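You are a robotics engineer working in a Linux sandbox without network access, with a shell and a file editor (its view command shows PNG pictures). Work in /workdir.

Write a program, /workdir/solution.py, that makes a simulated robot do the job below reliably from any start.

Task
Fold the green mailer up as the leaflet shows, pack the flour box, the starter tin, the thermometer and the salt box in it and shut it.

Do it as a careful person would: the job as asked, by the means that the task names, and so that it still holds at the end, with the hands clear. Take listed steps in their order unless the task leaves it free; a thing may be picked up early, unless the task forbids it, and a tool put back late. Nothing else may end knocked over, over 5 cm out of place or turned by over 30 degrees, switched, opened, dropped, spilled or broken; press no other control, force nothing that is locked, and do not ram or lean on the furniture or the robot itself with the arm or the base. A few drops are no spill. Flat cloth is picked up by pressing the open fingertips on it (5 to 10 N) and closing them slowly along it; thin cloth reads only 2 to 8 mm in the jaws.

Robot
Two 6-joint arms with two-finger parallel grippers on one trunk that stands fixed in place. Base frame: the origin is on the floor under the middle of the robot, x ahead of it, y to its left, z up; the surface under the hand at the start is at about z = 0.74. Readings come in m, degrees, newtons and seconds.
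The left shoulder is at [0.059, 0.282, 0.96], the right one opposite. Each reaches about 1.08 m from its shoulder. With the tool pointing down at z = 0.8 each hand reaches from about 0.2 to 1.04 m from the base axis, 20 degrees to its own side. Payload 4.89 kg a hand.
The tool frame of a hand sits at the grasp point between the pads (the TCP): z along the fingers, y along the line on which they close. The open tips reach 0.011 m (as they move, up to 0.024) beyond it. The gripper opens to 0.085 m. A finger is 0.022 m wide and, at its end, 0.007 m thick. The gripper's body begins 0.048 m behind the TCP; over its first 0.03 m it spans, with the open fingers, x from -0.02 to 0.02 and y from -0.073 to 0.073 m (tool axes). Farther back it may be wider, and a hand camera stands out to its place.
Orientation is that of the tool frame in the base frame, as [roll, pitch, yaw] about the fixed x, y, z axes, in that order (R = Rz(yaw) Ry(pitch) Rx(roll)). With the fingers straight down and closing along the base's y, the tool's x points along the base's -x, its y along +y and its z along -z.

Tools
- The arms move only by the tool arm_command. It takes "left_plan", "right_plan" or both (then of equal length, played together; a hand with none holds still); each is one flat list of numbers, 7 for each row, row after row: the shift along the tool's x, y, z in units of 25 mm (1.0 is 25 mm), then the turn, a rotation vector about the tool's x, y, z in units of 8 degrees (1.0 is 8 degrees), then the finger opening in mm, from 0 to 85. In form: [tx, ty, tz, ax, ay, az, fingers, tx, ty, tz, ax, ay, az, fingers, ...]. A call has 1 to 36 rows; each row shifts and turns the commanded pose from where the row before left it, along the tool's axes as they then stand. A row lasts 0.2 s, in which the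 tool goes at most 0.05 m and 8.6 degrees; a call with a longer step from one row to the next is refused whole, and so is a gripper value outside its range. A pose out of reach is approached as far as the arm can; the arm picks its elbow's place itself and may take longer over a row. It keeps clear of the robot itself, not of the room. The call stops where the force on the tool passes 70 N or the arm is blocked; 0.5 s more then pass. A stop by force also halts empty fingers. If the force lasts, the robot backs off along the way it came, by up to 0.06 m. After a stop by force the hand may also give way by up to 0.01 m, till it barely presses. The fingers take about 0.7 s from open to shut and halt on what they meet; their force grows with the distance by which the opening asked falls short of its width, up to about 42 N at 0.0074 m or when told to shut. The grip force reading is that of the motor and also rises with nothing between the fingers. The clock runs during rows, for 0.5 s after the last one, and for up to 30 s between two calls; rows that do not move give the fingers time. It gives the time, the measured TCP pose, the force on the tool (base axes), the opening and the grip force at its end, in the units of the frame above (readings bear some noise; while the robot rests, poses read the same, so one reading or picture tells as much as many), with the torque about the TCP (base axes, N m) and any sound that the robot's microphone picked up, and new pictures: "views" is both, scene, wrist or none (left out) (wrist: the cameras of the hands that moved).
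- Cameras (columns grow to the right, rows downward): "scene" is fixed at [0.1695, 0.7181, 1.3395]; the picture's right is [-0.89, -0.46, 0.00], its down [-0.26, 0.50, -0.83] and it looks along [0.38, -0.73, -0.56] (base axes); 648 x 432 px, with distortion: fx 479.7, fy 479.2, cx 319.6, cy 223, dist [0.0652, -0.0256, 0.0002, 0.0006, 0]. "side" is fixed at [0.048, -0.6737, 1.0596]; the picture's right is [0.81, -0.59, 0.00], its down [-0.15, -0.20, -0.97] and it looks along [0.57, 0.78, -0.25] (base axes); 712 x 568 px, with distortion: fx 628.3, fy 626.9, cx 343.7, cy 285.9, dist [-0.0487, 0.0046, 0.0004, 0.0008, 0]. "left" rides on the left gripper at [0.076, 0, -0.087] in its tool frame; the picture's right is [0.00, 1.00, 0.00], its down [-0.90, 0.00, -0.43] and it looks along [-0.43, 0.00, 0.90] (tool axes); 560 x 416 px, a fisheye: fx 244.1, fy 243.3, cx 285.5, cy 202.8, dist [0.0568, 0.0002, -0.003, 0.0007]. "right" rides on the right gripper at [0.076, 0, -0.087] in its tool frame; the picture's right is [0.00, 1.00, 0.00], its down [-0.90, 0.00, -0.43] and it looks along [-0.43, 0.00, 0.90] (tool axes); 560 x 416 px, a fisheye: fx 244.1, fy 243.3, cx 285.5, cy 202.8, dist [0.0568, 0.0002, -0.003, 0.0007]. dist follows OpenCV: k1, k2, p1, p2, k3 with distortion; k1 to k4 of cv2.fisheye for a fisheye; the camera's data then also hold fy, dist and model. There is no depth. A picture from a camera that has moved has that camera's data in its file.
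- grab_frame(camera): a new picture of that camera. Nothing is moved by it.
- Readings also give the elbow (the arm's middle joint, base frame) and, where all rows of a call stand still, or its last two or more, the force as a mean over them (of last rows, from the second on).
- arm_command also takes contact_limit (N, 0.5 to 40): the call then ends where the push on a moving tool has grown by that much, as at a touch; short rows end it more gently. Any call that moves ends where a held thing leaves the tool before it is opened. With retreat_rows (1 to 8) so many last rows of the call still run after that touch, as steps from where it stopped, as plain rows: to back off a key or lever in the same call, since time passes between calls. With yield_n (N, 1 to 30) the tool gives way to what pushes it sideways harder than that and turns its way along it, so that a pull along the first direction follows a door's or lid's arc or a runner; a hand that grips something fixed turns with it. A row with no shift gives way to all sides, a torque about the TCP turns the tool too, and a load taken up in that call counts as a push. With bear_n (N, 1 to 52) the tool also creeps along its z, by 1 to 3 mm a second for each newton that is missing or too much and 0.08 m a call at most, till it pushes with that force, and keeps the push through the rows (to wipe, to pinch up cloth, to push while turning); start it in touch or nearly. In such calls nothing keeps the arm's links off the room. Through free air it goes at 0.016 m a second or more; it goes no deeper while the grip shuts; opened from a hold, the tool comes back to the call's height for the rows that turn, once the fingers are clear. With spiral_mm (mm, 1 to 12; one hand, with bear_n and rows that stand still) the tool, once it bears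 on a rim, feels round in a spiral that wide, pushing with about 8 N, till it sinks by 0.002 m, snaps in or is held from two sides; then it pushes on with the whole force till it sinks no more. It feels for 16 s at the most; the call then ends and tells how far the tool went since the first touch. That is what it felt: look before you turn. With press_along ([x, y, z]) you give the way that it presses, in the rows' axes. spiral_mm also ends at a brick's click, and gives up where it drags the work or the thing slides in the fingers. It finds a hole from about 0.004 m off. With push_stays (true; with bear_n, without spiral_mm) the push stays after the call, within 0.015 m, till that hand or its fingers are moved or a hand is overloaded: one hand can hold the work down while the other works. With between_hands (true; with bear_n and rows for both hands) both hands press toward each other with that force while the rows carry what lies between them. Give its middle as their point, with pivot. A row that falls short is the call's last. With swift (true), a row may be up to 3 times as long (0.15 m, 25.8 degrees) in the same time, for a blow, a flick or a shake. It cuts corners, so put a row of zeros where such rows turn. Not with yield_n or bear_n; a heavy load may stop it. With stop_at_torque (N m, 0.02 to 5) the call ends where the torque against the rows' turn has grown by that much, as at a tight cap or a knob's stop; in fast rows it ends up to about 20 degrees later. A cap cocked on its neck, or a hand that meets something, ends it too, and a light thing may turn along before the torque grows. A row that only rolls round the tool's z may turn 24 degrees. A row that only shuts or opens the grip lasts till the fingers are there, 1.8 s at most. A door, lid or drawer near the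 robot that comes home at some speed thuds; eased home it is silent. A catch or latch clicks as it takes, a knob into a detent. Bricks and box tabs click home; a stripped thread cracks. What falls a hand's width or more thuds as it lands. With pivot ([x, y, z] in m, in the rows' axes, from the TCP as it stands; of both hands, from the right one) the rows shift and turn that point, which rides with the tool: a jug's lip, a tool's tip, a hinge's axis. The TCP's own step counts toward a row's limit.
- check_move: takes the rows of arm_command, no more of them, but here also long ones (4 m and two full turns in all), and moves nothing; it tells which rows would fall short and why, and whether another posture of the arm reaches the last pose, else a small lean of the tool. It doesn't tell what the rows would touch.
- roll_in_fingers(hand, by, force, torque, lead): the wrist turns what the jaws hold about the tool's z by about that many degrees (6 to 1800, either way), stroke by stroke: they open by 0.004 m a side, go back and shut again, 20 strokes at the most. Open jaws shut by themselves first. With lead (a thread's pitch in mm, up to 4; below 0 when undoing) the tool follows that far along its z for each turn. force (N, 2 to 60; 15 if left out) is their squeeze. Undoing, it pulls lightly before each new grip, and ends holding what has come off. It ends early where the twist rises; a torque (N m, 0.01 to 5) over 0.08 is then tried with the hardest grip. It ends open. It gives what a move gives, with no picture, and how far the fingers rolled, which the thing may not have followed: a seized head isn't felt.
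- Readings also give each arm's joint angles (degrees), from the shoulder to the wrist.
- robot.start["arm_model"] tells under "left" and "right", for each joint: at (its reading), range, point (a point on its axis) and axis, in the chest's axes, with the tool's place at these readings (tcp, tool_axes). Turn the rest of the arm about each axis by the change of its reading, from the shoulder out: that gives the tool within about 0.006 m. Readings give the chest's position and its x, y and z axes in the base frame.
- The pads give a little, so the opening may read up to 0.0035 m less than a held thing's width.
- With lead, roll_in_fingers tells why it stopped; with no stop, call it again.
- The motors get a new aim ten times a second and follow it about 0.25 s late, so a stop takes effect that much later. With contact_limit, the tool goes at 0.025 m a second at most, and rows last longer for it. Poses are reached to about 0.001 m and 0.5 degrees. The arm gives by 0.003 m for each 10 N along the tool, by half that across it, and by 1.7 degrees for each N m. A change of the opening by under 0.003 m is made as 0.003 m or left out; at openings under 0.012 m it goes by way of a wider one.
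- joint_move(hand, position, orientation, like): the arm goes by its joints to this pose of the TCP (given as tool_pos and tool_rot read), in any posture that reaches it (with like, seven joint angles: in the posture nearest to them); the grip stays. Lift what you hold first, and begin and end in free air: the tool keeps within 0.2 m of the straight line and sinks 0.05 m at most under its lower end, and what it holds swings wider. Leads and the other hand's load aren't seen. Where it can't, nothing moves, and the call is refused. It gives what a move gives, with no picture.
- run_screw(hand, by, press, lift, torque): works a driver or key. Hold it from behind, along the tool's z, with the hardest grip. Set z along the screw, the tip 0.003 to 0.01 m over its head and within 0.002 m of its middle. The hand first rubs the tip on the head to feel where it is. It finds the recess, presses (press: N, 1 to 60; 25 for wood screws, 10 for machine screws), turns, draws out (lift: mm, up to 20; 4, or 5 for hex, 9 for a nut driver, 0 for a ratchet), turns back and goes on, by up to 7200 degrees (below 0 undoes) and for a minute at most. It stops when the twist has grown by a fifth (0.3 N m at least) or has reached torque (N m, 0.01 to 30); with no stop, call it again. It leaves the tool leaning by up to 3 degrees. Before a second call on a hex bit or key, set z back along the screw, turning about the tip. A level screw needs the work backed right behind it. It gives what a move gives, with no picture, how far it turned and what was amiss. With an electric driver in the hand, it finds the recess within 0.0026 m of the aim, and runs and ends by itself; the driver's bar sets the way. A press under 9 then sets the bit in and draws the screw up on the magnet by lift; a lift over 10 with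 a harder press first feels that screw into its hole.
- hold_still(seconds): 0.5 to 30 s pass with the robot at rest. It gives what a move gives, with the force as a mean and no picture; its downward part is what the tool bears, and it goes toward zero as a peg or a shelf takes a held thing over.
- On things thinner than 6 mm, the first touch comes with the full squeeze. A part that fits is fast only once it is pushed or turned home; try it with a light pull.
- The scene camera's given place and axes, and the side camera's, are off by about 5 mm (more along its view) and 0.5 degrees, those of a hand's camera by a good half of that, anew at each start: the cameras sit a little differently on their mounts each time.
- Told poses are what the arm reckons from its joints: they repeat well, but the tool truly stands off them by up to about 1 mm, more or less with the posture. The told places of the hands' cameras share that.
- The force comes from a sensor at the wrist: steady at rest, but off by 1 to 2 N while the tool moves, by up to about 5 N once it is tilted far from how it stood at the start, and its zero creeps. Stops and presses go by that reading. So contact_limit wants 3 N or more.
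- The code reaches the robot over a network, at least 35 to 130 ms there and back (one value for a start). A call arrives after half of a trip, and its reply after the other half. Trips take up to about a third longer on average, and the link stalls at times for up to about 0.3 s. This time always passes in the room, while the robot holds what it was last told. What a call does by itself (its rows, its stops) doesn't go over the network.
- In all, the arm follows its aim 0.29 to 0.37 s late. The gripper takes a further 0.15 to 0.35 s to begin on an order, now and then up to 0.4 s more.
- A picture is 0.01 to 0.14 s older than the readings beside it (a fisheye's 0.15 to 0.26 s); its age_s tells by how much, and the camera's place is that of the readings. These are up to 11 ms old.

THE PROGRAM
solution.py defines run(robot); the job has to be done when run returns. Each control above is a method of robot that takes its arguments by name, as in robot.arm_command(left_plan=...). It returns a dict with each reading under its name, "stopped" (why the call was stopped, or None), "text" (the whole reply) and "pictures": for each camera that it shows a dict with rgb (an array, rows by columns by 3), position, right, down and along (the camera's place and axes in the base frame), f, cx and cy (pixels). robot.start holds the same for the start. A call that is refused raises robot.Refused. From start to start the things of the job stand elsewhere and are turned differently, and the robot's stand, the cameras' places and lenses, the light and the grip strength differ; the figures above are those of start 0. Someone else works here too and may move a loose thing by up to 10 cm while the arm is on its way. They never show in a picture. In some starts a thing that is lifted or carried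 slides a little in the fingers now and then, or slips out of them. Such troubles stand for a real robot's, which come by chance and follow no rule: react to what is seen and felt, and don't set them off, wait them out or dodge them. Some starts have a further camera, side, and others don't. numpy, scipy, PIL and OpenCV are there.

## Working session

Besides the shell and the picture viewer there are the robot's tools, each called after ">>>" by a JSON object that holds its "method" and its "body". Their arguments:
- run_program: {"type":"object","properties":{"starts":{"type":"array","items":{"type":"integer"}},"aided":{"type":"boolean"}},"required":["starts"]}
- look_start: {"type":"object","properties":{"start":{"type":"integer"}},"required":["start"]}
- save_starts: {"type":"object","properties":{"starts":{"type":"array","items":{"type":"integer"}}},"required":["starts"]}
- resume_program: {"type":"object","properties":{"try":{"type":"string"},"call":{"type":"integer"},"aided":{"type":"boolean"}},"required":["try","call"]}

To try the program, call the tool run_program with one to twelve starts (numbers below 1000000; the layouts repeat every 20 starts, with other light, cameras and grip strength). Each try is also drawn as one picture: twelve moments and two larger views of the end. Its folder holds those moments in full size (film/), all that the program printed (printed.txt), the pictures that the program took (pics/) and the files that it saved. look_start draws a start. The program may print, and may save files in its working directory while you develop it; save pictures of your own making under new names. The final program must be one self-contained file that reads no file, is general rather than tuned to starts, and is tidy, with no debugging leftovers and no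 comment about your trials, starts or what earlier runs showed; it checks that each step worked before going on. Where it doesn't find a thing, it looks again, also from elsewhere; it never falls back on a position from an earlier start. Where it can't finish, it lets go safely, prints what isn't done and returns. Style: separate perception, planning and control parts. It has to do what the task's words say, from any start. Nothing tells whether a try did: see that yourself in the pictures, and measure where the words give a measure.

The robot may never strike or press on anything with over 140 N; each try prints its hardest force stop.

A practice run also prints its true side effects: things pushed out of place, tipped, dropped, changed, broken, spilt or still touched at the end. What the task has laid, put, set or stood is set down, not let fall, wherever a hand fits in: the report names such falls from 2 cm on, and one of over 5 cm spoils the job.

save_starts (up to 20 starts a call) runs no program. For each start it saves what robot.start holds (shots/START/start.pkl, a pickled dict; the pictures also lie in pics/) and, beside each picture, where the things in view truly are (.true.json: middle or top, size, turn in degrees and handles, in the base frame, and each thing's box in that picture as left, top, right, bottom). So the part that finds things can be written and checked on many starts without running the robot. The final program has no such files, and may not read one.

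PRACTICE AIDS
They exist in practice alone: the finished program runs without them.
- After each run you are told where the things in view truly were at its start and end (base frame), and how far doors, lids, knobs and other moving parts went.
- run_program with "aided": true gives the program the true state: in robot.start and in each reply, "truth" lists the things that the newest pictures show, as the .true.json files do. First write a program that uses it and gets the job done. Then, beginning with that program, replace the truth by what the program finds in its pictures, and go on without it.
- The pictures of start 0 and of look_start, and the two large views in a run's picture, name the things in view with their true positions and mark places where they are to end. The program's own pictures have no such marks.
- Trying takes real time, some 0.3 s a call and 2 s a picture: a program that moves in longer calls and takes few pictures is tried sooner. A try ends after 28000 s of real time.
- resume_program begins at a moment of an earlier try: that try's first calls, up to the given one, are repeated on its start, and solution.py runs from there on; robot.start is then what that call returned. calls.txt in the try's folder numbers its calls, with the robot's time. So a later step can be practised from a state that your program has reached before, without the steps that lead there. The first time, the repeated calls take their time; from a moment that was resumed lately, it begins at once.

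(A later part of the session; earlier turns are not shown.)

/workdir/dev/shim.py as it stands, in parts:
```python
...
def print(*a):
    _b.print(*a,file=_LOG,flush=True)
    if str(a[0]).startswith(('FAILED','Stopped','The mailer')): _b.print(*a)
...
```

```bash
cd /workdir && cat src/geo.py
```

```text
"""Folds the green mailer, packs the four things in it and shuts it.

Lengths are in millimetres and angles in degrees. A pose is (TCP, rotation, opening). A side is 1 (left) or -1 (right).
The mailer's frame has its origin on the table under the middle of the base, x toward the lid and z up.
"""
import copy
import re
from collections import namedtuple
from contextlib import suppress

import cv2
import numpy as np
from scipy.spatial import cKDTree
from scipy.spatial.transform import Rotation

HAND = {1: 'left', -1: 'right'}
UP = np.array([0.0, 0.0, 1.0])
TABLE = 740.0


# ---------------------------------------------------------------- geometry

def V(*values):
    return np.array(values, float)


def unit(v):
    return np.asarray(v, float) / np.linalg.norm(v)


def sin(degrees):
    return np.sin(np.radians(degrees))


def cos(degrees):
    return np.cos(np.radians(degrees))


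def turn(*vector):
    """Rotation matrix of a rotation vector in degrees."""
    return cv2.Rodrigues(np.radians(V(*vector)))[0]


def rotation_vector(R):
    return Rotation.from_matrix(R).as_rotvec(degrees=True)


def attitude(spin=0, lean_x=0, lean_y=0):
    """Fingers down, spun about the vertical, then with the wrist leaning toward +x and +y."""
    return turn(-lean_y, lean_x, 0) @ turn(0, 0, spin) @ np.diag([-1.0, 1.0, -1.0])


def tip_length(gap):
    """How far the fingertips reach beyond the TCP at this opening."""
    return np.sqrt(57.5 ** 2 - (gap / 2 - 6) ** 2) - 33


def tip_at(point, R, gap, x=0, y=0):
    """Pose (TCP, rotation, opening) that puts the point (x, y) of the fingertips' plane at `point`."""
    return np.asarray(point, float) - R @ V(x, y, tip_length(gap)), R, gap


def shifted(pose, x=0, y=0, z=0):
    return pose[0] + V(x, y, z), pose[1], pose[2]


def backed(pose, distance):
    """The pose drawn back along the fingers."""
    return pose[0] - pose[1][:, 2] * distance, pose[1], pose[2]


def opened(pose, gap):
    return pose[0], pose[1], gap


def separation(a, b):
    """The distance and the angle between two poses."""
    return V(np.linalg.norm(b[0] - a[0]), np.linalg.norm(rotation_vector(a[1].T @ b[1])))


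def outline_points(polygon, spacing):
    polygon = np.asarray(polygon, float)
    return np.vstack([np.linspace(a, b, int(np.linalg.norm(b - a) / spacing) + 2)[:-1]
                      for a, b in zip(polygon, np.roll(polygon, -1, 0))])


def finger_parts(gap, side):
    """Surface points of one finger, of its outer link and of its inner link, in the tool frame."""
    g, z = gap / 2, tip_length(gap)
    knuckle = np.interp(gap, [0, 85], [61, 73])
    parts = [(11, 1.5, [(g, z), (g + 7, z), (g + 7, z - 6), (g + 14, z - 12), (g + 14, z - 37), (g, z - 37)]),
             (14, 4, [(g, z - 37), (g + 14, z - 30), (g + 31, z - 48), (knuckle, -62), (knuckle - 5, -80), (35, -85)]),
             (19, 4, [(g + 2, z - 42), (g + 12, z - 42), (19, -77), (7, -77)])]
    return [np.vstack([np.c_[np.full(len(p), x), side * p[:, 0], p[:, 1]] for x in (-half, 0, half)])
            for half, spacing, polygon in parts for p in [outline_points(polygon, spacing)]]


def finger_points(gap, sides=(1, -1)):
    return np.vstack([part for side in sides for part in finger_parts(gap, side)])


def body_points():
    """Surface points of the gripper's body, the wrist and the camera in the tool frame."""
    ring = np.array([(cos(a), sin(a)) for a in range(0, 360, 15)])
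    shells = [(28, -66), (38, -78)] + [(40, z) for z in range(-90, -150, -12)] + [(45, z) for z in range(-150, -300, -15)]
    camera = [(x, y, z) for x in (45, 70, 95) for y in (-22, 0, 22) for z in (-80, -100, -120)]
    plug = [(-65, y, z) for y in (-15, 15) for z in (-75, -105)]
    palm = [(x, y, -48) for x in (-20, 20) for y in (-26, 0, 26)]
    return np.vstack([np.c_[r * ring, np.full(len(ring), z)] for r, z in shells] + [camera, plug, palm])


BODY = body_points()


def hand_points(pose):
    p, R, gap = pose
    return p + np.vstack([finger_points(gap), BODY]) @ R.T


CARD = 3.0


def mailer_panels():
    """name: (parent, point of the crease, direction away from the crease, outline), as the blank lies flat."""
    def box(x0, x1, y0, y1):
        return [(x0, y0), (x1, y0), (x1, y1), (x0, y1)]
    notch = [(-112.5 + 10.7 * sin(a), 11 * cos(a)) for a in range(0, 181, 30)]
    tuck = [(217.5, 77.5)] + [(248 + 21.5 * sin(a), 56 + 21.5 * cos(a)) for a in range(0, 91, 15)]
    ear = [(58, 92), (58, 136), (62, 140), (94.5, 140), (108.5, 117), (110.2, 92)]
    wing = [(115, 82.5), (116.3, 92), (119.5, 99), (127, 108.3), (137.5, 117.6), (160, 131.3), (193.8, 131.3), (212, 82.5)]
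    panels = {
        'base': (None, (54.3, 0), (-1, 0), box(-54.3, 54.3, -94, 94)),
        'front': ('base', (-54.3, 0), (-1, 0), [(-54.3, -92), (-54.3, 92), (-112.5, 92)] + notch + [(-112.5, -92)]),
        'back': ('base', (54.3, 0), (1, 0), box(54.3, 112.5, -92, 92)),
        'lid': ('back', (112.5, 0), (1, 0), box(112.5, 217.5, -82.5, 82.5)),
        'tuck': ('lid', (217.5, 0), (1, 0), tuck + [(x, -y) for x, y in tuck[::-1]])}
    for side, tag in HAND.items():
        for name, parent, y, outline in (
                ('front ear', 'front', 92, [(-x, y) for x, y in ear]),
                ('back ear', 'back', 92, ear),
                ('wing', 'lid', 82.5, wing),
                ('outer', 'base', 94, box(-55.3, 55.3, 94, 152.7)),
                ('top', tag + ' outer', 151.2, box(-51.5, 51.5, 151.2, 158.7)),
                ('inner', tag + ' top', 158.7, [(-51, 158.7), (51, 158.7), (48.4, 214.5), (-48.4, 214.5)])):
            panels[f'{tag} {name}'] = (parent, (0, side * y), (0, side), [(a, side * b) for a, b in outline])
    return panels


PANELS = mailer_panels()
BUILT = {'front': 90, 'back': 90, **{f'{tag} {name}': 90 for tag in HAND.values()
                                     for name in ('front ear', 'back ear', 'outer', 'top', 'inner')}}

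# Each thing goes into the mailer on its `side`, `offset` from the middle and `level` above the base.
# `tilt` leans the hand away from the side wall while it sets the thing down.
Item = namedtuple('Item', 'name colour length width height round side offset level tilt')
ITEMS = (Item('flour box', 'blue', 70, 46, 17, False, 1, 33, 0, 7),
         Item('starter tin', 'white', 51, 51, 18, True, 1, 36, 17, 4),
         Item('thermometer', 'red', 48, 48, 17, False, -1, 32, 0, 7),
         Item('salt box', 'white', 55, 38, 17, False, -1, 32, 17, 0))


def panel_frames(angles):
    """For each panel, the (R, t) that takes a point of the flat blank to its place in the mailer's frame."""
    frames = {None: (np.eye(3), np.zeros(3))}
    for name, (parent, crease, away, _) in PANELS.items():
        R, t = frames[parent]
        if angles.get(name):
            fold, crease = turn(*(V(away[1], -away[0], 0) * angles[name])), V(*crease, CARD / 2)
            R, t = R @ fold, t + R @ (crease - fold @ crease)
        frames[name] = R, t
    return frames


def on_panel(name, angles, flat):
    R, t = panel_frames(angles)[name]
    return np.asarray(flat, float) @ R.T + t


def within(polygon, points):
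    """Which of the 2-D points lie inside the polygon."""
    a = np.asarray(polygon, float)
    b = np.roll(a, -1, 0)
    x, y = points[:, :1], points[:, 1:2]
    crossing = (a[:, 1] > y) != (b[:, 1] > y)
    return (crossing & (x < a[:, 0] + (y - a[:, 1]) * (b[:, 0] - a[:, 0]) / (b[:, 1] - a[:, 1] + 1e-9))).sum(1) % 2 == 1


def behind(names, angles, spot, R, gap=0, side=0, extra=0):
    """Pose in which a finger (side 0: both), aimed at this spot of the flat blank, just touches the panels' outside."""
    names = [names] if isinstance(names, str) else names
    Q, t = panel_frames(angles)[names[0]]
    pose = tip_at(Q @ V(*spot, 0) + t, R, gap, y=side * (gap / 2 + 3.5))
    fingers = finger_points(gap, (side,) if side else (1, -1))
    flat = (pose[0] + fingers @ R.T - t) @ Q
    depth = flat[np.any([within(PANELS[name][3], flat) for name in names], 0), 2]
    return pose[0] - Q[:, 2] * ((depth.max() if len(depth) else 0) - extra), R, gap
```

```bash
cd /workdir && cat src/see.py
```

```text
# ---------------------------------------------------------------- perception

class Mailer:
    """Where the mailer is taken to be, and how far each crease is folded."""

    def __init__(self, x, y, yaw):
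        self.place = {'x': x, 'y': y, 'z': TABLE, 'yaw': yaw}
        self.angles = dict.fromkeys(PANELS, 0.0)

    @property
    def origin(self):
        return V(self.place['x'], self.place['y'], self.place['z'])

    @property
    def axes(self):
        return turn(0, 0, self.place['yaw'])

    def to_base(self, pose):
        return self.origin + self.axes @ pose[0], self.axes @ pose[1], pose[2]

    def from_base(self, pose):
        return (pose[0] - self.origin) @ self.axes, self.axes.T @ pose[1], pose[2]

    def frames(self):
        """Rotations and shifts, panel by panel, from the flat blank to the base frame."""
        frames, axes = panel_frames(self.angles), self.axes
        return (axes @ np.array([frames[name][0] for name in PANELS]),
                self.origin + np.array([frames[name][1] for name in PANELS]) @ axes.T)

    def carry(self, panels, flat):
        """Base-frame places of points of the flat blank, each on the panel with that index."""
        R, t = self.frames()
        return np.einsum('nij,nj->ni', R[panels], flat) + t[panels]


def border_table():
    """Points round all panels: the panel's index, the point, and the way along the border."""
    borders = [outline_points(outline, 5) for *_, outline in PANELS.values()]
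    along = np.vstack([np.roll(border, -1, 0) - border for border in borders])
    panels = np.concatenate([np.full(len(border), i) for i, border in enumerate(borders)])
    return panels, np.vstack(borders), along


BORDER = border_table()


class Eye:
    """What has been learnt of one hand's camera: the table's colour in it, and how far its mount is off."""

    def __init__(self, picture):
        pixels = picture['rgb'][20:220, 120:440].reshape(-1, 3).astype(float)
        wood = (pixels[:, 0] > pixels[:, 1]) & (pixels[:, 1] > 1.08 * pixels[:, 2])
        self.table_colour = np.median(pixels[wood] if wood.any() else pixels, 0)
        self.error = np.zeros(6)


class View:
    """One picture of a hand's camera, with colours measured against the table's."""

    def __init__(self, picture, eye, pose, other_hand):
        self.eye, self.picture = eye, picture
        self.position = np.asarray(picture['position'], float) * 1000
        self.axes = np.array([picture['right'], picture['down'], picture['along']], float)
        self.colour = (cv2.GaussianBlur(picture['rgb'].astype(np.float32), (0, 0), 0.7) + 3) / np.float32(eye.table_colour + 3)
        self.open = self.unhidden(pose, other_hand)
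        green_over_red, blue_over_green = hues(self.colour)
        self.green = (green_over_red > 0.3) & (blue_over_green < 0.22)
        self.vote = np.where(self.green, 1, -1) * self.open

    def unhidden(self, own_hand, other_hand):
        """Pixels that lie in the lens's circle and are covered by neither hand."""
        mask = np.zeros(self.colour.shape[:2], np.uint8)
        cv2.circle(mask, (round(self.picture['cx']), round(self.picture['cy'])), 272, 1, -1)
        for (p, R, gap), body in ((own_hand, BODY[(np.hypot(*BODY[:, :2].T) < 39) & (BODY[:, 2] < -60)]), (other_hand, BODY)):
            for part in [body] + [part for side in HAND for part in finger_parts(gap, side)]:
                cv2.fillConvexPoly(mask, cv2.convexHull(np.int32(self.project(p + part @ R.T))), 0)
        return cv2.erode(mask, np.ones((13, 13), np.uint8), borderValue=0) > 0

    def project(self, points):
        error, picture = self.eye.error, self.picture
        local = ((points - self.position) @ self.axes.T - error[:3]) @ turn(*error[3:])
        radius = np.hypot(local[..., 0], local[..., 1]) + 1e-9
        angle = np.minimum(np.arctan2(radius, local[..., 2]), 1.7)
        bent = angle * np.polyval([*picture['dist'][::-1], 1], angle ** 2)
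        return local[..., :2] * (bent / radius)[..., None] * (picture['f'], picture['fy']) + (picture['cx'], picture['cy'])

    def visible_border(self, mailer):
        """The border points on those faces of the panels that are turned to the camera."""
        panels, points, _ = BORDER
        R, t = mailer.frames()
        inner_face = np.einsum('ni,ni->n', self.position - t, R[:, :, 2]) > CARD / 2
        return np.c_[points, CARD * inner_face[panels]]

    def cover(self, mailer):
        """The pixels that the mailer would fill."""
        panels = BORDER[0]
        pixels = np.int32(16 * self.project(mailer.carry(panels, self.visible_border(mailer))))
        mask = np.zeros(self.colour.shape[:2], np.uint8)
        for i in range(len(PANELS)):
            cv2.fillPoly(mask, [pixels[panels == i]], 1, shift=4)
        return mask

    def from_above(self, centre, span, step=1.0):
        """Colours and visibility of a level square round a point; columns run along x, rows along y."""
        offsets = np.arange(-span, span + 1, step)
        pixels = self.project(centre + np.dstack([*np.meshgrid(offsets, offsets), np.zeros((len(offsets),) * 2)]))
        return sample(self.colour, pixels), sample(self.open, pixels) > 0.99


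def hues(colour):
    """How much greener than red, and bluer than green, a colour is than the table's."""
    logs = np.log(np.maximum(colour, 1e-3))
    return logs[..., 1] - logs[..., 0], logs[..., 2] - logs[..., 1]


def sample(image, pixels):
    """Interpolated values of the image at a 2-D array of pixels; zero outside it."""
    return cv2.remap(np.float32(image), np.float32(pixels), None, cv2.INTER_LINEAR)


def silhouette_edges(view, mailer, reach):
    """Matches points of the mailer's silhouette with the nearest end of the green across it.

    Gives their panels, places on the blank, normals in the picture and matched pixels, and how many were sought.
    """
    panels, _, along = BORDER
    flat = view.visible_border(mailer) + np.c_[along / 2, np.zeros(len(along))]
    pixels = view.project(mailer.carry(panels, flat))
    tangent = view.project(mailer.carry(panels, flat + np.c_[along / 10, np.zeros(len(along))])) - pixels
    normal = tangent[:, ::-1] * (1, -1) / (np.linalg.norm(tangent, axis=1, keepdims=True) + 1e-9)

    def across(image, distances):
        return sample(image, pixels[:, None] + normal[:, None] * np.asarray(distances, float)[:, None])

    covered = across(view.cover(mailer), (-5, -2.5, 2.5, 5))
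    balance = covered @ (1, 1, -1, -1)
    normal *= np.where(balance < 0, -1, 1)[:, None]
    sought = (np.abs(balance) > 1.9) & (across(view.open, (-3, 0, 3)).min(1) > 0.99)
    distances = np.arange(-reach - 3, reach + 3.1, 0.5)
    greenness = across(view.colour[..., 1] - view.colour[..., 0], distances)
    green, clear = across(view.green, distances) > 0.5, across(view.open, distances) > 0.99
    fall = greenness[:, :-2] - greenness[:, 2:]
    before, peak, after = fall[:, 4:-6], fall[:, 5:-5], fall[:, 6:-4]
    edge = (peak > before) & (peak >= after) & (peak > 0.012) & green[:, 1:-11] & ~green[:, 11:-1] & clear[:, 11:-1]
    nearest = np.argmax(edge * peak / (1 + np.abs(distances[6:-6]) / 3), 1)
    rows = np.flatnonzero(sought & edge.any(1))
    before, peak, after = (values[rows, nearest[rows]] for values in (before, peak, after))
    offset = distances[6:-6][nearest[rows]] + 0.25 * (after - before) / (2 * peak - before - after)
    return panels[rows], flat[rows], normal[rows], pixels[rows] + normal[rows] * offset[:, None], sought.sum()


def fit(views, mailer, creases=(), cameras=False, reaches=(16, 10, 6, 4, 3, 3)):
    """Moves the mailer's place, these creases and perhaps the cameras' mounts till its silhouette fits the views.

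    Gives, for each view, the share of the silhouette that then lies on an edge of the green.
    """
    unknowns = [(mailer.place, 'x', 30), (mailer.place, 'y', 30), (mailer.place, 'yaw', 15)]
    unknowns += [(mailer.angles, name, 6) for name in creases]
    if cameras:
        unknowns += [(eye.error, i, 2.5 if i < 3 else 0.3) for eye in {view.eye for view in views} for i in range(6)]
    spread = np.array([sigma for *_, sigma in unknowns])
    moved = np.zeros(len(unknowns))
    for reach in reaches:
        edges = [silhouette_edges(view, mailer, reach) for view in views]

        def misses():
            return np.concatenate([np.sum((view.project(mailer.carry(panels, flat)) - pixels) * normal, 1)
                                   for view, (panels, flat, normal, pixels, _) in zip(views, edges)])

        miss, slopes = misses(), []
        for holder, key, _ in unknowns:
            holder[key] += 0.05
            slopes.append((misses() - miss) / 0.05)
            holder[key] -= 0.05
        slopes, step = np.array(slopes).T, np.zeros(len(unknowns))
        for _ in range(5):
            weighted = slopes.T / (1 + ((miss + slopes @ step) / (reach / 3)) ** 2)
            step = -np.linalg.solve(weighted @ slopes + np.diag(spread ** -2.0), weighted @ miss + moved / spread ** 2)
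        for (holder, key, _), change in zip(unknowns, step):
            holder[key] += change
        moved += step
    close = np.split(np.abs(misses()) < 1.5, np.cumsum([len(edge[0]) for edge in edges]))
    return [hits.sum() / max(edge[-1], 20) for hits, edge in zip(close, edges)]


def search(views, mailer, span, swing):
    """Puts the mailer, folded as it is, where most of it falls on green, within this distance and turn of its place."""
    panels, points, _ = BORDER
    middles = np.array([points[panels == i].mean(0) for i in range(len(PANELS))])
    inner = np.c_[0.85 * points + 0.15 * middles[panels], np.full(len(points), CARD / 2)]
    shape = ((mailer.carry(panels, inner) - mailer.origin) @ mailer.axes)[::7]
    votes = [cv2.GaussianBlur(np.float32(view.vote), (0, 0), 3) for view in views]
    for span, swing, steps in ((span, swing, round(span / 9) + 1), (18, 7, 7)):
        offsets = np.linspace(-span, span, steps)
        places = mailer.origin + np.array([(x, y, 0) for x in offsets for y in offsets])
        yaws = mailer.place['yaw'] + np.linspace(-swing, swing, max(round(swing / 4), 5))
        scores = [sum(sample(vote, view.project(places[:, None] + shape @ turn(0, 0, yaw).T)).sum(1)
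                      for view, vote in zip(views, votes)) for yaw in yaws]
        best_yaw, best_place = np.unravel_index(np.argmax(scores), np.shape(scores))
        mailer.place.update(x=places[best_place, 0], y=places[best_place, 1], yaw=yaws[best_yaw])


def agreement(views, mailer):
    """Green pixels less other pixels in the area that the mailer would fill."""
    return sum(np.sum(view.vote * view.cover(mailer)) for view in views)


def choose(views, mailer, choices):
    """Folds some creases in that one of these ways which agrees best with the views; in doubt, they stay as they are."""
    choices, scores = [{name: mailer.angles[name] for name in choices[0]}, *choices], []
    for angles in choices:
        mailer.angles.update(angles)
        scores.append(agreement(views, mailer) - 60 * (angles != choices[0]))
    mailer.angles.update(choices[int(np.argmax(scores))])


def loose_creases(mailer):
    """The creases whose angles are worth measuring. One that stands at exactly 90 degrees is locked."""
    return [name for name, angle in mailer.angles.items()
            if angle != 90 and (angle > 10 and 'ear' not in name or name == 'lid' and mailer.angles['back'] == 90)]


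def locate(views, mailer, doubts):
    """Brings the mailer's place and angles into line with the views, and tells how well they then fit."""
    def refined(trial):
        fit(views, trial, reaches=(16, 10, 6))
        for choices in doubts:
            choose(views, trial, choices)
        return np.mean(fit(views, trial, loose_creases(trial))), trial

    def after_search():
        trial = copy.deepcopy(mailer)
        search(views, trial, 130, 36)
        return refined(trial)

    support, best = refined(copy.deepcopy(mailer))
    if support < 0.6:
        support, best = max((support, best), after_search(), key=lambda result: result[0])
    mailer.place, mailer.angles = best.place, best.angles
    return support


def displaced(earlier, view, mailer):
    """Whether the view shows the mailer clearly elsewhere than an earlier view of the same camera did."""
    then, now = copy.deepcopy(mailer), copy.deepcopy(mailer)
    fit([earlier], then)
    if fit([view], now)[0] < 0.4:
        search([view], now, 130, 36)
        fit([view], now)
    shift = np.linalg.norm(now.origin - then.origin) + 1.5 * abs(now.place['yaw'] - then.place['yaw'])
    return shift > 7 and agreement([view], now) > 1.03 * agreement([view], then)


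def table_colour(view, mailer):
    """The usual colour in the picture at some distance round the flat blank."""
    cover = view.cover(mailer)
    ring = cv2.dilate(cover, np.ones((51, 51), np.uint8)) > cv2.dilate(cover, np.ones((21, 21), np.uint8))
    return np.median(view.picture['rgb'][ring & view.open], 0)


Sighting = namedtuple('Sighting', 'centre yaw')


def item_mask(colour, item):
    green_over_red, blue_over_green = hues(colour)
    if item.colour == 'blue':
        return (green_over_red > 0.18) & (blue_over_green > np.maximum(0.27, green_over_red - 0.2))
    if item.colour == 'red':
        return green_over_red < -0.22
    table = cv2.medianBlur(np.uint8(np.clip(colour[..., 2] * 100, 0, 255)), 121) / 100
    return (colour[..., 2] > 1.2 * table) & (blue_over_green > 0.05) & (np.abs(green_over_red - 0.05) < 0.25)


def patches(mask):
    """Convex hulls of the mask's patches, each alone and joined with its close neighbours."""
    for bridge in (5, 25):
        count, labels, boxes, _ = cv2.connectedComponentsWithStats(cv2.dilate(mask, np.ones((bridge, bridge), np.uint8)))
        for label, (x, y, width, height, _) in list(enumerate(boxes))[1:count]:
            window = np.s_[y:y + height, x:x + width]
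            yield cv2.convexHull(cv2.findNonZero(mask[window] * (labels[window] == label))) + np.int32((x, y))


def find_item(view, item, around, span):
    """Where the item stands, if its top lies within this (x, y) distance of a point at the top's height; else None."""
    half = np.max(span) + 60
    colour, seen = view.from_above(around, half)
    mask = cv2.medianBlur(np.uint8(item_mask(colour, item) & seen), 3)
    best, least = None, 15
    for hull in patches(mask):
        middle, (length, width), yaw = cv2.minAreaRect(hull)
        filled = cv2.contourArea(hull) / max(length * width, 1)
        middle = around[:2] - half + middle
        if item.colour != 'white':
            flank = (view.position[:2] - middle) * item.height / 2 / (view.position[2] - around[2])
            middle -= flank / 2
            length, width = (length, width) - np.abs(flank @ turn(0, 0, yaw)[:2, :2])
        if length < width:
            length, width, yaw = width, length, yaw + 90
        misfit = abs(length - item.length) + abs(width - item.width) + 35 * abs(filled - (0.8 if item.round else 0.94))
        ring = V(*middle, around[2]) + [(item.length / 2 + 25) * V(cos(a), sin(a), 0) for a in range(0, 360, 10)]
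        if misfit < least and np.all(np.abs(middle - around[:2]) <= span) and clutter(view, ring) < 0.6:
            best, least = Sighting(V(*middle, around[2] - item.height), yaw), misfit
    return best


def clutter(view, points):
    """The share of these points, taken level with the things' tops, at which the view doesn't show bare table."""
    green_over_red, blue_over_green = hues(sample(view.colour, view.project(points)[None]))
    return np.mean((np.abs(green_over_red) > 0.15) | (np.abs(blue_over_green) > 0.1))
```

```bash
cd /workdir && cat lg sm mk dev/shim.py; ./lg 044_start9 150 182
```

```text
#!/bin/bash
# ./lg RUN [from to]: summary, or the verbose lines between two call numbers
f=$(ls -d runs/$1*)/log.txt
if [ -z "$2" ]; then grep -E '^(LOOK|FAILED|Stopped|The mailer|   sight|NOTE)|heard|^DO' $f | grep -v '^DO.*\(crease\|raise\|slide\)' | cut -c1-${W:-210}
else python3 - $f $2 $3 <<'P'
import sys,re
n=0
for l in open(sys.argv[1]):
    if 'STATE' in l: continue
    m=re.match(r'\s*(?:\w+ )?\[(\d+)\]',l)
    if m: n=int(m[1])
    if int(sys.argv[2])<=n<=int(sys.argv[3]): print(l.rstrip()[:200].strip())
P
fi
#!/usr/bin/env python3
# ./sm RUN : compact summary of every start of a run (anomalies only)
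import sys,glob,re,collections
for d in sorted(glob.glob(f'runs/{sys.argv[1]}*')):
    L=[l.rstrip() for l in open(d+'/log.txt') if 'STATE' not in l]; out=[]; seen=collections.Counter(); E=[]; Q=[]; last=''; marks=[]
    for i,l in enumerate(L):
        if l.startswith('DO'):
            k=l.split('] ',1)[1]; seen[k]+=1; last=k
            if seen[k]>1:
                prev=next(x for x in L[i::-1] if x.startswith('LOOK')); out.append('  again '+l[3:]+' after: '+prev.split('|')[1][:150])
        elif l.startswith('LOOK'):
            e=re.search(r'err \[(.*?)\] (\S+)',l); q=eval(l.split(' q ')[1].split(' at')[0] or '[]'); Q+=q[-1:]
            if len(q)>1: out.append('  relook '+l[:70])
            if e and len(Q)>2: E.append([*map(float,e[1].split()),float(e[2])])
            A=dict(re.findall(r'(\w+)=(\S+)',l.split('|')[1]))
            bad=[f'{k}={v}' for k,v in A.items() if '/' in v and abs(eval(v.replace('/','-(')+')'))>9]
            if bad: out.append(f"  off {l.split()[1]} {last}: {' '.join(bad)}")
            key={'crease_front':'F','crease_back':'B','raise_wall back':'B','raise_wall front':'F','right_back_wall':'B','roll_side_wall 1':'lt','roll_side_wall -1':'rt','fold_wing 1':'lw','fold_wing -1':'rw','shut_lid':'L'}.get(last)
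            if key: marks.append(key+A.get(key,'0'))
        elif l.startswith(('FAILED','Stopped','NOTE')) or ('heard' in l and 'click, click' not in l): out.append('  '+l.strip()[:200])
        elif l.startswith('   sight') and 'None true' in l and 'span (' not in l: out.append('  '+l.strip()[:120])
    mx=[max((e[i] for e in E),key=abs) for i in range(3)] if E else ''
    print(d.split('_')[1],'OK' if L[-1].startswith('The mailer') else 'NOT DONE',f'qmin {min(Q,default=0)} err {mx} clicks {sum(l.count("click") for l in L)}',' '.join(marks)); print(*out,sep='\n') if out else 0
#!/bin/bash
# ./mk : final program;  ./mk dev [extra.py] : with the logging shim
cd /workdir
cat src/geo.py src/see.py src/plan.py src/control.py > solution.py
if [ "$1" = dev ]; then cat dev/shim.py ${2:-/dev/null} >> solution.py; fi
python3 -m py_compile solution.py && rm -rf __pycache__


# ================= DEV SHIM
import builtins as _b, traceback as _tb
_LOG=open('log.txt','w')
def print(*a):
    _b.print(*a,file=_LOG,flush=True)
    if str(a[0]).startswith(('FAILED','Stopped','The mailer')): _b.print(*a)
np.set_printoptions(precision=1, suppress=True, linewidth=200)
SHORT={'front':'F','back':'B','lid':'L','tuck':'T',**{f'{h} {n}':h[0]+t for h in HAND.values() for n,t in (('front ear','fe'),('back ear','be'),('outer','o'),('top','t'),('inner','i'),('wing','w'))}}
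TRUE={'front':'front wall','back':'back wall','lid':'lid','tuck':'tuck flap',**{f'{h} {n}':f'{h} {t}' for h in HAND.values() for n,t in (('front ear','front ear'),('back ear','back ear'),('outer','outer wall'),('top','wall top'),('inner','inner wall'),('wing','lid wing'))}}
class Spy:
    def __init__(s,r): s.r=r; s.n=0; s.truth={}; s.start=r.start; s.Refused=r.Refused; s.t=0; s.peak=0; s.job=None
    def __getattr__(s,name):
        def f(**k):
            s.n+=1; rep=getattr(s.r,name)(**k); s.t=rep.get('time_s',s.t)
            for t in rep.get('truth') or []: s.truth[t['name']]=t
            if name=='check_move': print('   check:',rep['text'][:300])
            if name=='arm_command':
                extra=[l[:200] for l in rep['text'].split('\n') if not l.startswith(('left_','right_','chest','time_s','left joints','right joints','stopped','stops so far'))]
                why=rep['stopped']
                if extra or why: print(f'   [{s.n}]',extra or '',(why or '')[:70])
                if VERBOSE and s.job: print(f'     [{s.n}]',' '.join(f"{h[0]} {s.job.mailer.from_base((V(*rep[h+'_tool_pos'])*1000,np.eye(3),0))[0]} F{V(*rep[h+'_contact_force'])@s.job.mailer.axes} g{rep[h+'_opening']*1000:.1f}" for h in HAND.values() if h+'_plan' in k))
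            return rep
        return f
VERBOSE=1
def true_place(T):
    m=T.get('green mailer')
    if not m: return None
    piv={'front wall':(-54.3,0),'back wall':(54.3,0),'left outer wall':(0,94),'right outer wall':(0,-94)}
    P=[(V(0,0),m['centre'])]+[(V(*q),T['green mailer '+k]['pivot']) for k,q in piv.items() if 'pivot' in T.get('green mailer '+k,{})]
    a=np.array([complex(*p[0]) for p in P]); w=np.array([complex(*p[1][:2])*1000 for p in P])
    y0=np.exp(1j*np.radians(m['yaw']+90)); y0*=np.sign(y0.real); r=np.sum((w-w.mean())*np.conj(a-a.mean()))+y0*12000; r/=abs(r)
    o=(w-a*r).mean(); return V(o.real,o.imag,np.degrees(np.angle(r)))
SUPPORT=[]
_locate=locate
def locate(*a):
    q=_locate(*a); SUPPORT.append(q); return q
_look=Job.look
def look(job,*doubts):
    spy=job.hands.robot; spy.truth={}; SUPPORT.clear()
    try: _look(job,*doubts)
    finally:
        m=job.mailer; T=spy.truth; p=true_place(T)
        err='' if p is None else f"err {(V(m.place['x']-p[0],m.place['y']-p[1],0)@m.axes)[:2]} {m.place['yaw']-p[2]:.1f}"
        A=[]
        for k,v in SHORT.items():
            t=T.get('green mailer '+TRUE[k],{}).get('now'); e=m.angles[k]
            if abs(e)>2 or (t is not None and abs(t)>2): A.append(f'{v}={e:.0f}'+('' if t is None else f'/{t:.0f}'))
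        print(f"LOOK [{spy.n}] t{spy.t:.0f} q {np.round(SUPPORT,2).tolist()} at {m.place['x']:.1f} {m.place['y']:.1f} {m.place['yaw']:.1f} {err} |",' '.join(A))
        print('      STATE',spy.n,repr(dict(place={k:float(v) for k,v in m.place.items()},angles={k:round(float(v),2) for k,v in m.angles.items() if v},lead=job.lead,done=sorted(job.done),
              eyes={s:(np.round(e.error,3).tolist(),np.round(e.table_colour,1).tolist()) for s,e in job.hands.eyes.items()},aim={s:(a[0].tolist(),a[1].tolist(),float(a[2])) for s,a in job.hands.aim.items()})))
Job.look=look
def _traced(name):
    f=getattr(Job,name)
    def g(job,*a):
        spy=job.hands.robot; print(f'DO [{spy.n}] {name}',*[getattr(x,'name',x) for x in a if not callable(x)])
        try: return f(job,*a)
        except Failed as e: print(f'FAILED [{spy.n}] {name}: {e}'); raise
    setattr(Job,name,g)
for _n in ('crease_front','crease_back','raise_wall','slide_into_reach','fold_ears','right_back_wall','roll_side_wall','fold_wing','shut_lid','pack'): _traced(_n)
_sight=Job.sight
def sight(job,view,item,around,span):
    f=_sight(job,view,item,around,span); t=job.hands.robot.truth.get(item.name); m=job.mailer
    print(f'   sight {item.name} span {span}:',f and (f.centre[:2],round(f.yaw)),'true',t and (((V(*t['centre'])*1000-m.origin)@m.axes),round(t['yaw']-m.place['yaw']),t['tilt']))
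    return f
Job.sight=sight
RESUME=None
_run=run
_init=Job.__init__
def init(job,robot):
    robot.job=job
    if RESUME: robot.start=dict(robot.start,pictures={h:{'rgb':np.full((416,560,3),100,np.uint8)} for h in HAND.values()})
    _init(job,robot)
    if RESUME:
        R=RESUME; job.mailer.place.update(R['place']); job.mailer.angles.update(R['angles']); job.lead=R['lead']; job.done=set(R['done'])
        for s in HAND:
            job.hands.eyes[s].error[:]=R['eyes'][s][0]; job.hands.eyes[s].table_colour=V(*R['eyes'][s][1]); a=R['aim'][s]; job.hands.aim[s]=(V(*a[0]),np.array(a[1]),a[2])
        robot.n=R['call']; job.find_mailer=job.look
Job.__init__=init
def run(robot):
    try: _run(Spy(robot))
    except Exception: print('FAILED',_tb.format_exc()[-900:])
[151] r [ 119.3 -221.7  108.1] F[-1.   2.1  0.3] g0.0
[152] r [ 124.4 -243.7  130.3] F[-0.2  1.   0.6] g0.0
[153] l [-53.8  48.3  55.2] F[-0.8  0.3  0.5] g26.0
[154] l [-53.4  95.3 130.4] F[-0.7  0.1  0.1] g26.0
[155] l [ 30.3 215.5 250.8] F[-0.2  0.8 -0.4] g19.9 r [  31.1 -214.6  250.9] F[ 1.3 -1.3 -0.5] g19.9
LOOK [158] t361 q [0.81] at 598.6 -15.5 -0.7 err [-0.4  1. ] -0.6 | F=92/90 B=93/92 lfe=80/81 lbe=80/84 rfe=80/85 rbe=80/84
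DO [158] roll_side_wall -1
[159] l [-53.4  71.6  94.5] F[-1.2  0.8  0.5] g44.1
[160] l [-52.9  47.8  55.6] F[-0.8  0.8  0.3] g44.1
[161] l [-52.8  47.9  55.7] F[-0.4  0.3  0.3] g2.9
[164] r [ -10.  -251.9  143.2] F[-1.2  1.5  0.2] g0.0
[165] l [-53.3  61.5  65.6] F[-2.1  0.2  2.2] g2.9 r [  -9.5 -272.    43.4] F[-1.1  2.   0.5] g0.0
[166] r [  -9.4 -216.2   45.5] F[  0.1 -13.4   6.2] g0.0
[167] l [-52.3  53.7  60.9] F[-4.1 21.5 13.8] g3.2
[168] r [-10.7 -73.2  85.1] F[ 0.1 -0.4 -0.4] g42.4
[169] r [-10.3 -75.2  44. ] F[-0.2 -0.5 -0.5] g42.4
[170] r [-11.  -87.8  52.9] F[-0.9  6.7 -0.7] g3.2
[171] r [-11.1 -87.5  52.7] F[-0.4  6.1  0.3] g3.2
[172] r [-11.3 -88.2  52.5] F[-0.4  6.3  0.1] g3.2
FAILED [172] roll_side_wall: the side wall does not fold flat
[173] l [-52.3  45.7  60.6] F[0.2 0.4 0.1] g26.0
[174] l [-53.2  95.5 130.7] F[-0.6  0.1 -0.2] g26.0
[175] r [-10.9 -90.2  52.7] F[ 0.1 -0.2 -0.3] g26.0
[176] r [-21.8 -90.2 130.4] F[-0.1 -0.6 -1.3] g26.0
[177] l [ 30.8 215.3 251.4] F[-0.6  0.6 -1. ] g19.9 r [  30.3 -215.3  250. ] F[ 0.6 -0.9  0.4] g19.9
LOOK [180] t417 q [0.78] at 600.6 -12.3 0.0 err [-0.2  2.5] -0.2 | F=92/90 B=91/90 lfe=80/81 lbe=80/84 rfe=80/86 rbe=80/84 ro=10/5 ri=0/17
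DO [180] roll_side_wall -1
[181] l [-53.2  71.1  94.1] F[-0.3  0.8  1. ] g44.1
[182] l [-52.8  48.1  56.4] F[-0.5  1.   0.6] g44.1
```

```bash
cd /workdir && ls runs/044_start9 runs/044_start9/pics | head -150; cat dev/sheet.py
```

```text
runs/044_start9:
calls.txt
film
film.png
log.txt
pics
printed.txt
solution.py

runs/044_start9/pics:
000_left.json
000_left.png
000_right.json
000_right.png
000_scene.json
000_scene.png
000_side.json
000_side.png
003_left.json
003_left.png
004_right.json
004_right.png
012_left.json
012_left.png
013_right.json
013_right.png
017_left.json
017_left.png
023_right.json
023_right.png
029_left.json
029_left.png
030_right.json
030_right.png
036_left.json
036_left.png
052_left.json
052_left.png
053_right.json
053_right.png
059_left.json
059_left.png
077_left.json
077_left.png
078_right.json
078_right.png
084_right.json
084_right.png
098_left.json
098_left.png
099_right.json
099_right.png
105_right.json
105_right.png
118_left.json
118_left.png
119_right.json
119_right.png
125_right.json
125_right.png
132_left.json
132_left.png
133_right.json
133_right.png
138_right.json
138_right.png
152_left.json
152_left.png
153_right.json
153_right.png
159_left.json
159_left.png
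173_left.json
173_left.png
174_right.json
174_right.png
180_right.json
180_right.png
190_left.json
190_left.png
191_right.json
191_right.png
196_right.json
196_right.png
214_left.json
214_left.png
215_right.json
215_right.png
221_right.json
221_right.png
245_left.json
245_left.png
246_right.json
246_right.png
251_right.json
251_right.png
268_left.json
268_left.png
269_right.json
269_right.png
274_right.json
274_right.png
291_left.json
291_left.png
292_right.json
292_right.png
import sys,cv2,numpy as np,glob
# usage: sheet.py run cols scale name1 name2 ... (name[:x0,y0,x1,y1])
import os
if os.path.exists('tmp/a.png'): os.remove('tmp/a.png')
run=glob.glob(f'runs/{sys.argv[1]}*')[0]; cols=int(sys.argv[2]); Wd=int(sys.argv[3]); ims=[]
for n in sys.argv[4:]:
    crop=None
    if ':' in n: n,c=n.split(':'); crop=list(map(int,c.split(',')))
    if '#' in n:
        c,ix=n.split('#'); L=sorted(glob.glob(f'{run}/pics/*_{c}.png'),key=lambda f:int(f.split('/')[-1].split('_')[0])); F=L if ix=='*' else [L[int(i)] for i in ix.split(',') if -len(L)<=int(i)<len(L)]
    else: F=sorted(glob.glob(f'{run}/{n}.png') if '/' in n else glob.glob(f'{run}/pics/{n}.png'))
    for f in F:
        im=cv2.imread(f)
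        if crop: im=im[crop[1]:crop[3],crop[0]:crop[2]]
        im=cv2.resize(im,(Wd,int(Wd*im.shape[0]/im.shape[1])),interpolation=cv2.INTER_CUBIC if Wd>im.shape[1] else cv2.INTER_AREA)
        cv2.putText(im,f.split('/')[-1][:-4],(3,14),0,.5,(0,255,255),1); ims.append(im)
h=max(i.shape[0] for i in ims); ims=[np.pad(i,((0,h-i.shape[0]),(0,0),(0,0))) for i in ims]
while len(ims)%cols: ims.append(ims[0]*0)
cv2.imwrite('tmp/a.png',np.vstack([np.hstack(ims[i:i+cols]) for i in range(0,len(ims),cols)]))
```

```bash
cd /workdir && python3 - <<'E'
import glob,re
for d in sorted(glob.glob('runs/04[0-4]*')):
    L=[l.rstrip() for l in open(d+'/log.txt') if 'STATE' not in l]
    for i,l in enumerate(L):
        if l.startswith('DO') and 'roll_side' in l:
            S=[x.strip() for x in L[i+1:i+14] if x.startswith('     [')]
            k=next((j for j,x in enumerate(S) if ' l [' in x and ' r [' in x),None)
            if k is None or k+2>=len(S): print(d[5:],l,'-'); continue
            sq=lambda s: re.sub(r'\s+',' ',s)
            print(d[5:],l.split()[-1],sq(S[k-2]).split('F')[1],'|',' '.join(re.findall(r'F\[.*?\]',sq(S[k]))),'|',re.findall(r'F\[.*?\]',sq(S[k+1])),'|',re.findall(r'F\[.*?\]',sq(S[k+2])))
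E
```

```text
040_start16 -1 [ 0.5 0.2 -0.6] g2.7 | F[ 0.3 -0. -1. ] F[-0.5 0.2 0. ] | ['F[-0.1 -1. -1. ]'] | ['F[ 0.1 0.7 -0.7]']
040_start16 1 [-0.2 -0.5 0. ] g2.7 | F[ 0.7 1.2 -2. ] F[ 0.2 -0.4 -0.3] | ['F[ 0.1 1.4 -2.1]'] | ['F[-0.2 -0.9 1.1]']
040_start6 1 [-0.8 1.3 1.5] g2.9 | F[ 1.8 -5.8 1.5] F[-0.4 2.1 2.2] | ['F[ 1.9 -5.8 1.2]'] | ['F[-1.1 0.8 2.8]']
040_start6 -1 [ 1.6 -3.4 1.5] g2.9 | F[ 2.2 -4.7 0.8] F[-0.9 2.5 2.6] | ['F[-1.6 1.6 2.3]'] | ['F[ 1.8 -2.5 1.2]']
041_start10 -1 [ 0.8 1.1 -0.2] g2.8 | F[-0.3 -0.3 -0.5] F[-0.9 -0.4 -1.4] | ['F[-0.2 -1.7 -2.1]'] | ['F[0.3 0.5 0.5]']
041_start10 1 [ 0. -0.9 -1.1] g2.8 | F[-0.1 0.7 -0.7] F[-0.7 -0.9 -1.8] | ['F[-0.1 1.9 -0.8]'] | ['F[-0.2 -1. -0.6]']
041_start18 1 [0.5 0.2 0.3] g2.9 | F[-3. -1. 1.2] F[0.6 1.1 0.5] | ['F[-3. -0.9 1. ]'] | ['F[0.4 0. 0.9]']
041_start18 -1 [-1.8 -0.7 1.4] g2.9 | F[-2.4 -1.3 0.7] F[0.3 0.4 0.5] | ['F[0.3 0.2 0.6]'] | ['F[-2. -0.7 2.1]']
041_start7 1 [ 1.5 -0.4 1. ] g2.7 | F[ 1.6 0.9 -4.4] F[1.6 1.7 1.6] | ['F[ 0.9 1.8 -4.8]'] | ['F[ 1.9 -0.2 1.3]']
041_start7 -1 [ 0.7 1.1 -3.6] g2.7 | F[ 0.4 0.6 -5. ] F[2.5 1.8 0.9] | ['F[ 2.6 0.9 -0.2]'] | ['F[ 0.3 1.9 -2.7]']
041_start8 -1 [0.7 1.7 1.8] g2.8 | F[0.9 1.6 3.1] F[ 0.8 -3.6 4.1] | ['F[ 1. -3.8 3.9]'] | ['F[0.5 1.6 1.8]']
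041_start8 1 [ 0.4 -2.3 2.2] g2.8 | F[0. 2.6 3.4] F[ 0.5 -2.6 2.8] | ['F[0.6 3.3 2.3]'] | ['F[ 0.1 -2.2 2.5]']Traceback (most recent call last):
  File "<stdin>", line 3, in <module>
FileNotFoundError: [Errno 2] No such file or directory: 'runs/042_start12/log.txt'
```

```bash
cd /workdir && grep -n "DO\|LOOK" runs/044_start9/log.txt | sed -n 14,40p | cut -c1-220; sed -n 1,400p runs/044_start9/calls.txt | sed -n 150,175p | cut -c1-200
```

```text
99:DO [107] fold_ears -1
111:LOOK [125] t284 q [0.81] at 598.5 -15.4 -0.2 err [0.5 0.8] -0.2 | F=91/90 B=83/82 lfe=-38/-38 lbe=-38/-41 rfe=80/85 rbe=80/84
113:DO [125] fold_ears 1
125:LOOK [143] t331 q [0.78] at 597.7 -16.1 -0.5 err [-0.2  0.4] -0.2 | F=91/90 B=81/80 lfe=80/81 lbe=80/84 rfe=80/85 rbe=80/84
127:DO [143] right_back_wall
137:LOOK [158] t361 q [0.81] at 598.6 -15.5 -0.7 err [-0.4  1. ] -0.6 | F=92/90 B=93/92 lfe=80/81 lbe=80/84 rfe=80/85 rbe=80/84
139:DO [158] roll_side_wall -1
158:LOOK [180] t417 q [0.78] at 600.6 -12.3 0.0 err [-0.2  2.5] -0.2 | F=92/90 B=91/90 lfe=80/81 lbe=80/84 rfe=80/86 rbe=80/84 ro=10/5 ri=0/17
160:DO [180] roll_side_wall -1
184:LOOK [208] t485 q [0.81] at 603.0 -14.0 -0.1 err [-0.3  0.5] -0.3 | F=92/90 B=90 lfe=80/81 lbe=80/84 rfe=90/86 rbe=90/86 ro=51/49 rt=30/31 ri=65/73
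186:DO [208] roll_side_wall -1
206:LOOK [229] t557 q [0.8] at 603.7 -14.4 -0.4 err [-0.3 -0.2] -0.4 | F=92/90 B=90/90 lfe=80/81 lbe=80/84 rfe=90/85 rbe=90/85 ro=45/42 rt=31/30 ri=67/73
208:DO [229] roll_side_wall -1
228:LOOK [250] t629 q [0.71] at 602.8 -10.7 -1.5 err [-0.3  2.7] -0.7 | F=92/90 B=89/89 lfe=80/81 lbe=80/84 rfe=90/86 rbe=90/84 ro=44/43 rt=45/34 ri=65/65
150 349.0 s hold_still
151 352.0 s arm_command
152 352.9 s arm_command
153 354.6 s arm_command
154 355.9 s arm_command
155 360.0 s arm_command
156 361.1 s hold_still
157 361.2 s grab_frame
158 361.3 s grab_frame
159 366.2 s arm_command
160 368.7 s arm_command
161 371.4 s arm_command
162 372.5 s hold_still
163 372.6 s grab_frame
164 375.8 s arm_command
165 377.4 s arm_command
166 378.5 s arm_command
167 379.8 s arm_command
168 385.9 s arm_command
169 389.3 s arm_command
170 394.6 s arm_command
171 399.6 s arm_command
172 404.7 s arm_command
173 407.4 s arm_command
174 408.7 s arm_command
175 410.4 s arm_command
```

```bash
cd /workdir && python3 - <<'E'
import glob,re,os
for d in sorted(glob.glob('runs/04[3-4]*')):
    if not os.path.exists(d+'/log.txt'): continue
    L=[l.rstrip() for l in open(d+'/log.txt') if 'STATE' not in l]
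    for i,l in enumerate(L):
        if l.startswith('DO') and 'roll_side' in l:
            S=[x.strip() for x in L[i+1:i+14] if x.startswith('     [')]
            k=next((j for j,x in enumerate(S) if ' l [' in x and ' r [' in x),None)
            if k is None or k+2>=len(S): print(d[5:],l,'-'); continue
            sq=lambda s: re.sub(r'\s+',' ',s)
            print(d[5:],l.split()[-1],sq(S[k-2]).split('F')[1],'|',' '.join(re.findall(r'F\[.*?\]',sq(S[k]))),'|',re.findall(r'F\[.*?\]',sq(S[k+1])),'|',re.findall(r'F\[.*?\]',sq(S[k+2])))
E
cat runs/044_start9/printed.txt | head -30; cat runs/044_start9/pics/000_scene.json | head -c 600
```

```text
043_start1 1 [-4.2 -0.8 2.4] g2.9 | F[-0.8 -0.9 -0.1] F[-5.4 -0.8 3.6] | ['F[-1.1 -0.6 -0.2]'] | ['F[-3.6 -1.2 2.5]']
043_start1 -1 [-0.5 0.1 -0.5] g2.9 | F[-1.2 -1. -1.1] F[-7.2 -0.9 2.3] | ['F[-7.2 -1.6 2.7]'] | ['F[-0.4 -0.2 0.2]']
043_start13 -1 [-0.4 -0.5 1.2] g2.9 | F[-0.6 -0.6 1.9] F[ 1.4 -0.1 1.1] | ['F[ 1. -0.1 1.3]'] | ['F[0.5 0.5 1.7]']
043_start13 1 [ 1.2 -0.2 0.6] g2.9 | F[-0.8 -0. 1.5] F[ 0.9 -0.4 -0.3] | ['F[-0.3 0.4 1.2]'] | ['F[ 1.2 -0.4 0.8]']
043_start25 -1 [-1.1 -2.5 0.8] g2.8 | F[-1. -4. 1.9] F[ 0.5 -3.3 -2.1] | ['F[ 1. -2.7 -2.5]'] | ['F[-1. -2.4 1. ]']
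043_start25 1 [ 0. -1.7 -0.9] g2.8 | F[-1.4 -3.2 1.5] F[-0. -2.1 -2.6] | ['F[-1.4 -3. 1. ]'] | ['F[ 0.5 -2.1 -1.7]']
043_start28 -1 [ 0.3 -0.7 0.4] g2.9 | F[ 0. -1.8 2.1] F[1. 1.7 4.3] | ['F[-0.1 0.9 3.3]'] | ['F[ 1.5 -0.4 2.6]']
043_start28 1 [0.4 1. 2.3] g2.9 | F[ 0.4 -1.2 1.9] F[0.4 2.1 4.3] | ['F[ 0.2 -1. 1.8]'] | ['F[-0.3 0.6 3.5]']
043_start3 -1 [0.5 0.3 0.8] g2.8 | F[ 0.3 -1. 1.5] F[ 0.4 0. -0.4] | ['F[ 0.5 0. -1. ]'] | ['F[ 0.7 -1.2 2.4]']
043_start3 1 [ 0.5 -0.4 -0.9] g2.8 | F[ 0.9 -0.3 1. ] F[ 0.1 -0.3 -1.3] | ['F[ 1.2 -0.1 1. ]'] | ['F[ 0.1 -0.4 -0.2]']
043_start32 -1 [-0.6 1.7 0.6] g2.8 | F[-0.7 1.3 3.4] F[ 2.1 -0.8 -0.6] | ['F[ 2.1 -1.6 0.1]'] | ['F[-0.5 1.2 2.3]']
043_start32 1 [ 1. -0.7 1.3] g2.8 | F[-1. 2.4 1.5] F[ 2.2 -0.4 -0.3] | ['F[-0.5 2.7 1.7]'] | ['F[ 1.2 -0. 0.7]']
044_start0 -1 [-1. -0.1 1.5] g2.9 | F[-1.1 -1.6 1.9] F[-0.7 -1.9 -0.1] | ['F[-0.5 -1.8 -0.7]'] | ['F[-1. -0.5 2.3]']
044_start0 1 [-1.7 -0.9 -0.4] g2.9 | F[ 0. -0.8 1.6] F[-0.8 -0.7 -1.7] | ['F[-0.1 -0. 1.1]'] | ['F[-0.8 -0.5 -0.5]']
044_start11 1 [-0.2 0.2 1.6] g2.7 | F[-0.9 0.5 1. ] F[-0.4 0.9 1.3] | ['F[-0.5 1. 0.9]'] | ['F[-0.2 0.6 1. ]']
044_start11 -1 [ 0.2 -0. 0.4] g2.7 | F[-0.8 0.1 1.6] F[0. 0.4 1.1] | ['F[ 0.1 -0.2 0. ]'] | ['F[-0.2 0.5 0.8]']
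044_start2 1 [-0.8 2. -0.5] g2.7 | F[ 0.3 -0. -1.9] F[-0.9 3.8 -0.7] | ['F[ 0.2 0.2 -1.4]'] | ['F[-0.5 1.7 -0.5]']
044_start2 -1 [ 0.3 0.7 -0.2] g2.7 | F[ 0.4 0.3 -1.6] F[-1.5 4.3 -1.1] | ['F[-1.5 4.2 -1.2]'] | ['F[-0.5 0.2 -0.3]']
044_start33 -1 [1.3 0.9 3.3] g2.6 | F[2.8 1.1 5.9] F[-3.9 -0.7 -2.4] | ['F[-3.2 -0.4 -3.2]'] | ['F[2.1 1. 4. ]']
044_start33 1 [-2.3 -1.3 -1.7] g2.6 | F[2.4 1.7 8. ] F[-3.2 0. -1.9] | ['F[3. 1.6 6.2]'] | ['F[-2. -1.5 -1.5]']
044_start4 1 [1.7 1.3 0.2] g2.8 | F[ 0.1 -2.5 0.1] F[2.2 2.8 0.6] | ['F[ 0. -2.3 -0.8]'] | ['F[ 0.9 0.6 -0.5]']
044_start4 -1 [ 1. -1.8 0.6] g2.8 | F[ 1.6 -2.7 -1.3] F[ 2.7 2.2 -1.6] | ['F[ 2.4 2.5 -1.9]'] | ['F[ 0.8 -1.1 1. ]']
044_start9 -1 [-0.4 0.3 0.3] g2.9 | F[-2.1 0.2 2.2] F[-1.1 2. 0.5] | ['F[ 0.1 -13.4 6.2]'] | ['F[-4.1 21.5 13.8]']
044_start9 -1 [-0.2 0.9 0.7] g2.9 | F[-1. -0.1 1.4] F[-0.4 1.8 0.7] | ['F[-1. 0.6 0.9]'] | ['F[-0.6 1.2 0.3]']
044_start9 -1 [0.9 1.5 5.8] g46.4 | F[0.3 2.6 3.7] F[ 1.8 -5.7 12.8] | ['F[-1.3 -0.1 3.4]'] | ['F[-0.3 0.5 -0.5]']
044_start9 -1 [ 4. 1.3 23.7] g45.2 | F[-2.1 3.5 3. ] F[ 0.3 -6.9 14.9] | ['F[ 1.8 -2.3 1.3]'] | ['F[ 1.2 -0.6 -0.5]']
FAILED [172] roll_side_wall: the side wall does not fold flat
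FAILED [220] roll_side_wall: the side wall does not fold flat
FAILED [241] roll_side_wall: the side wall does not fold flat
Stopped: could not fold the right outer (the side wall does not fold flat). Not done: fold it up, pack it, shut it.
{"position": [0.9679, -0.7181, 1.3919], "right": [0.9122, 0.4097, 0.0], "down": [0.2473, -0.5505, -0.7974], "along": [-0.3267, 0.7274, -0.6035], "f": 477.3, "cx": 319.6, "cy": 223.0, "fy": 476.9, "dist": [0.0652, -0.0256, 0.0002, 0.0006, 0], "model": "radial", "age_s": 0.087}
```

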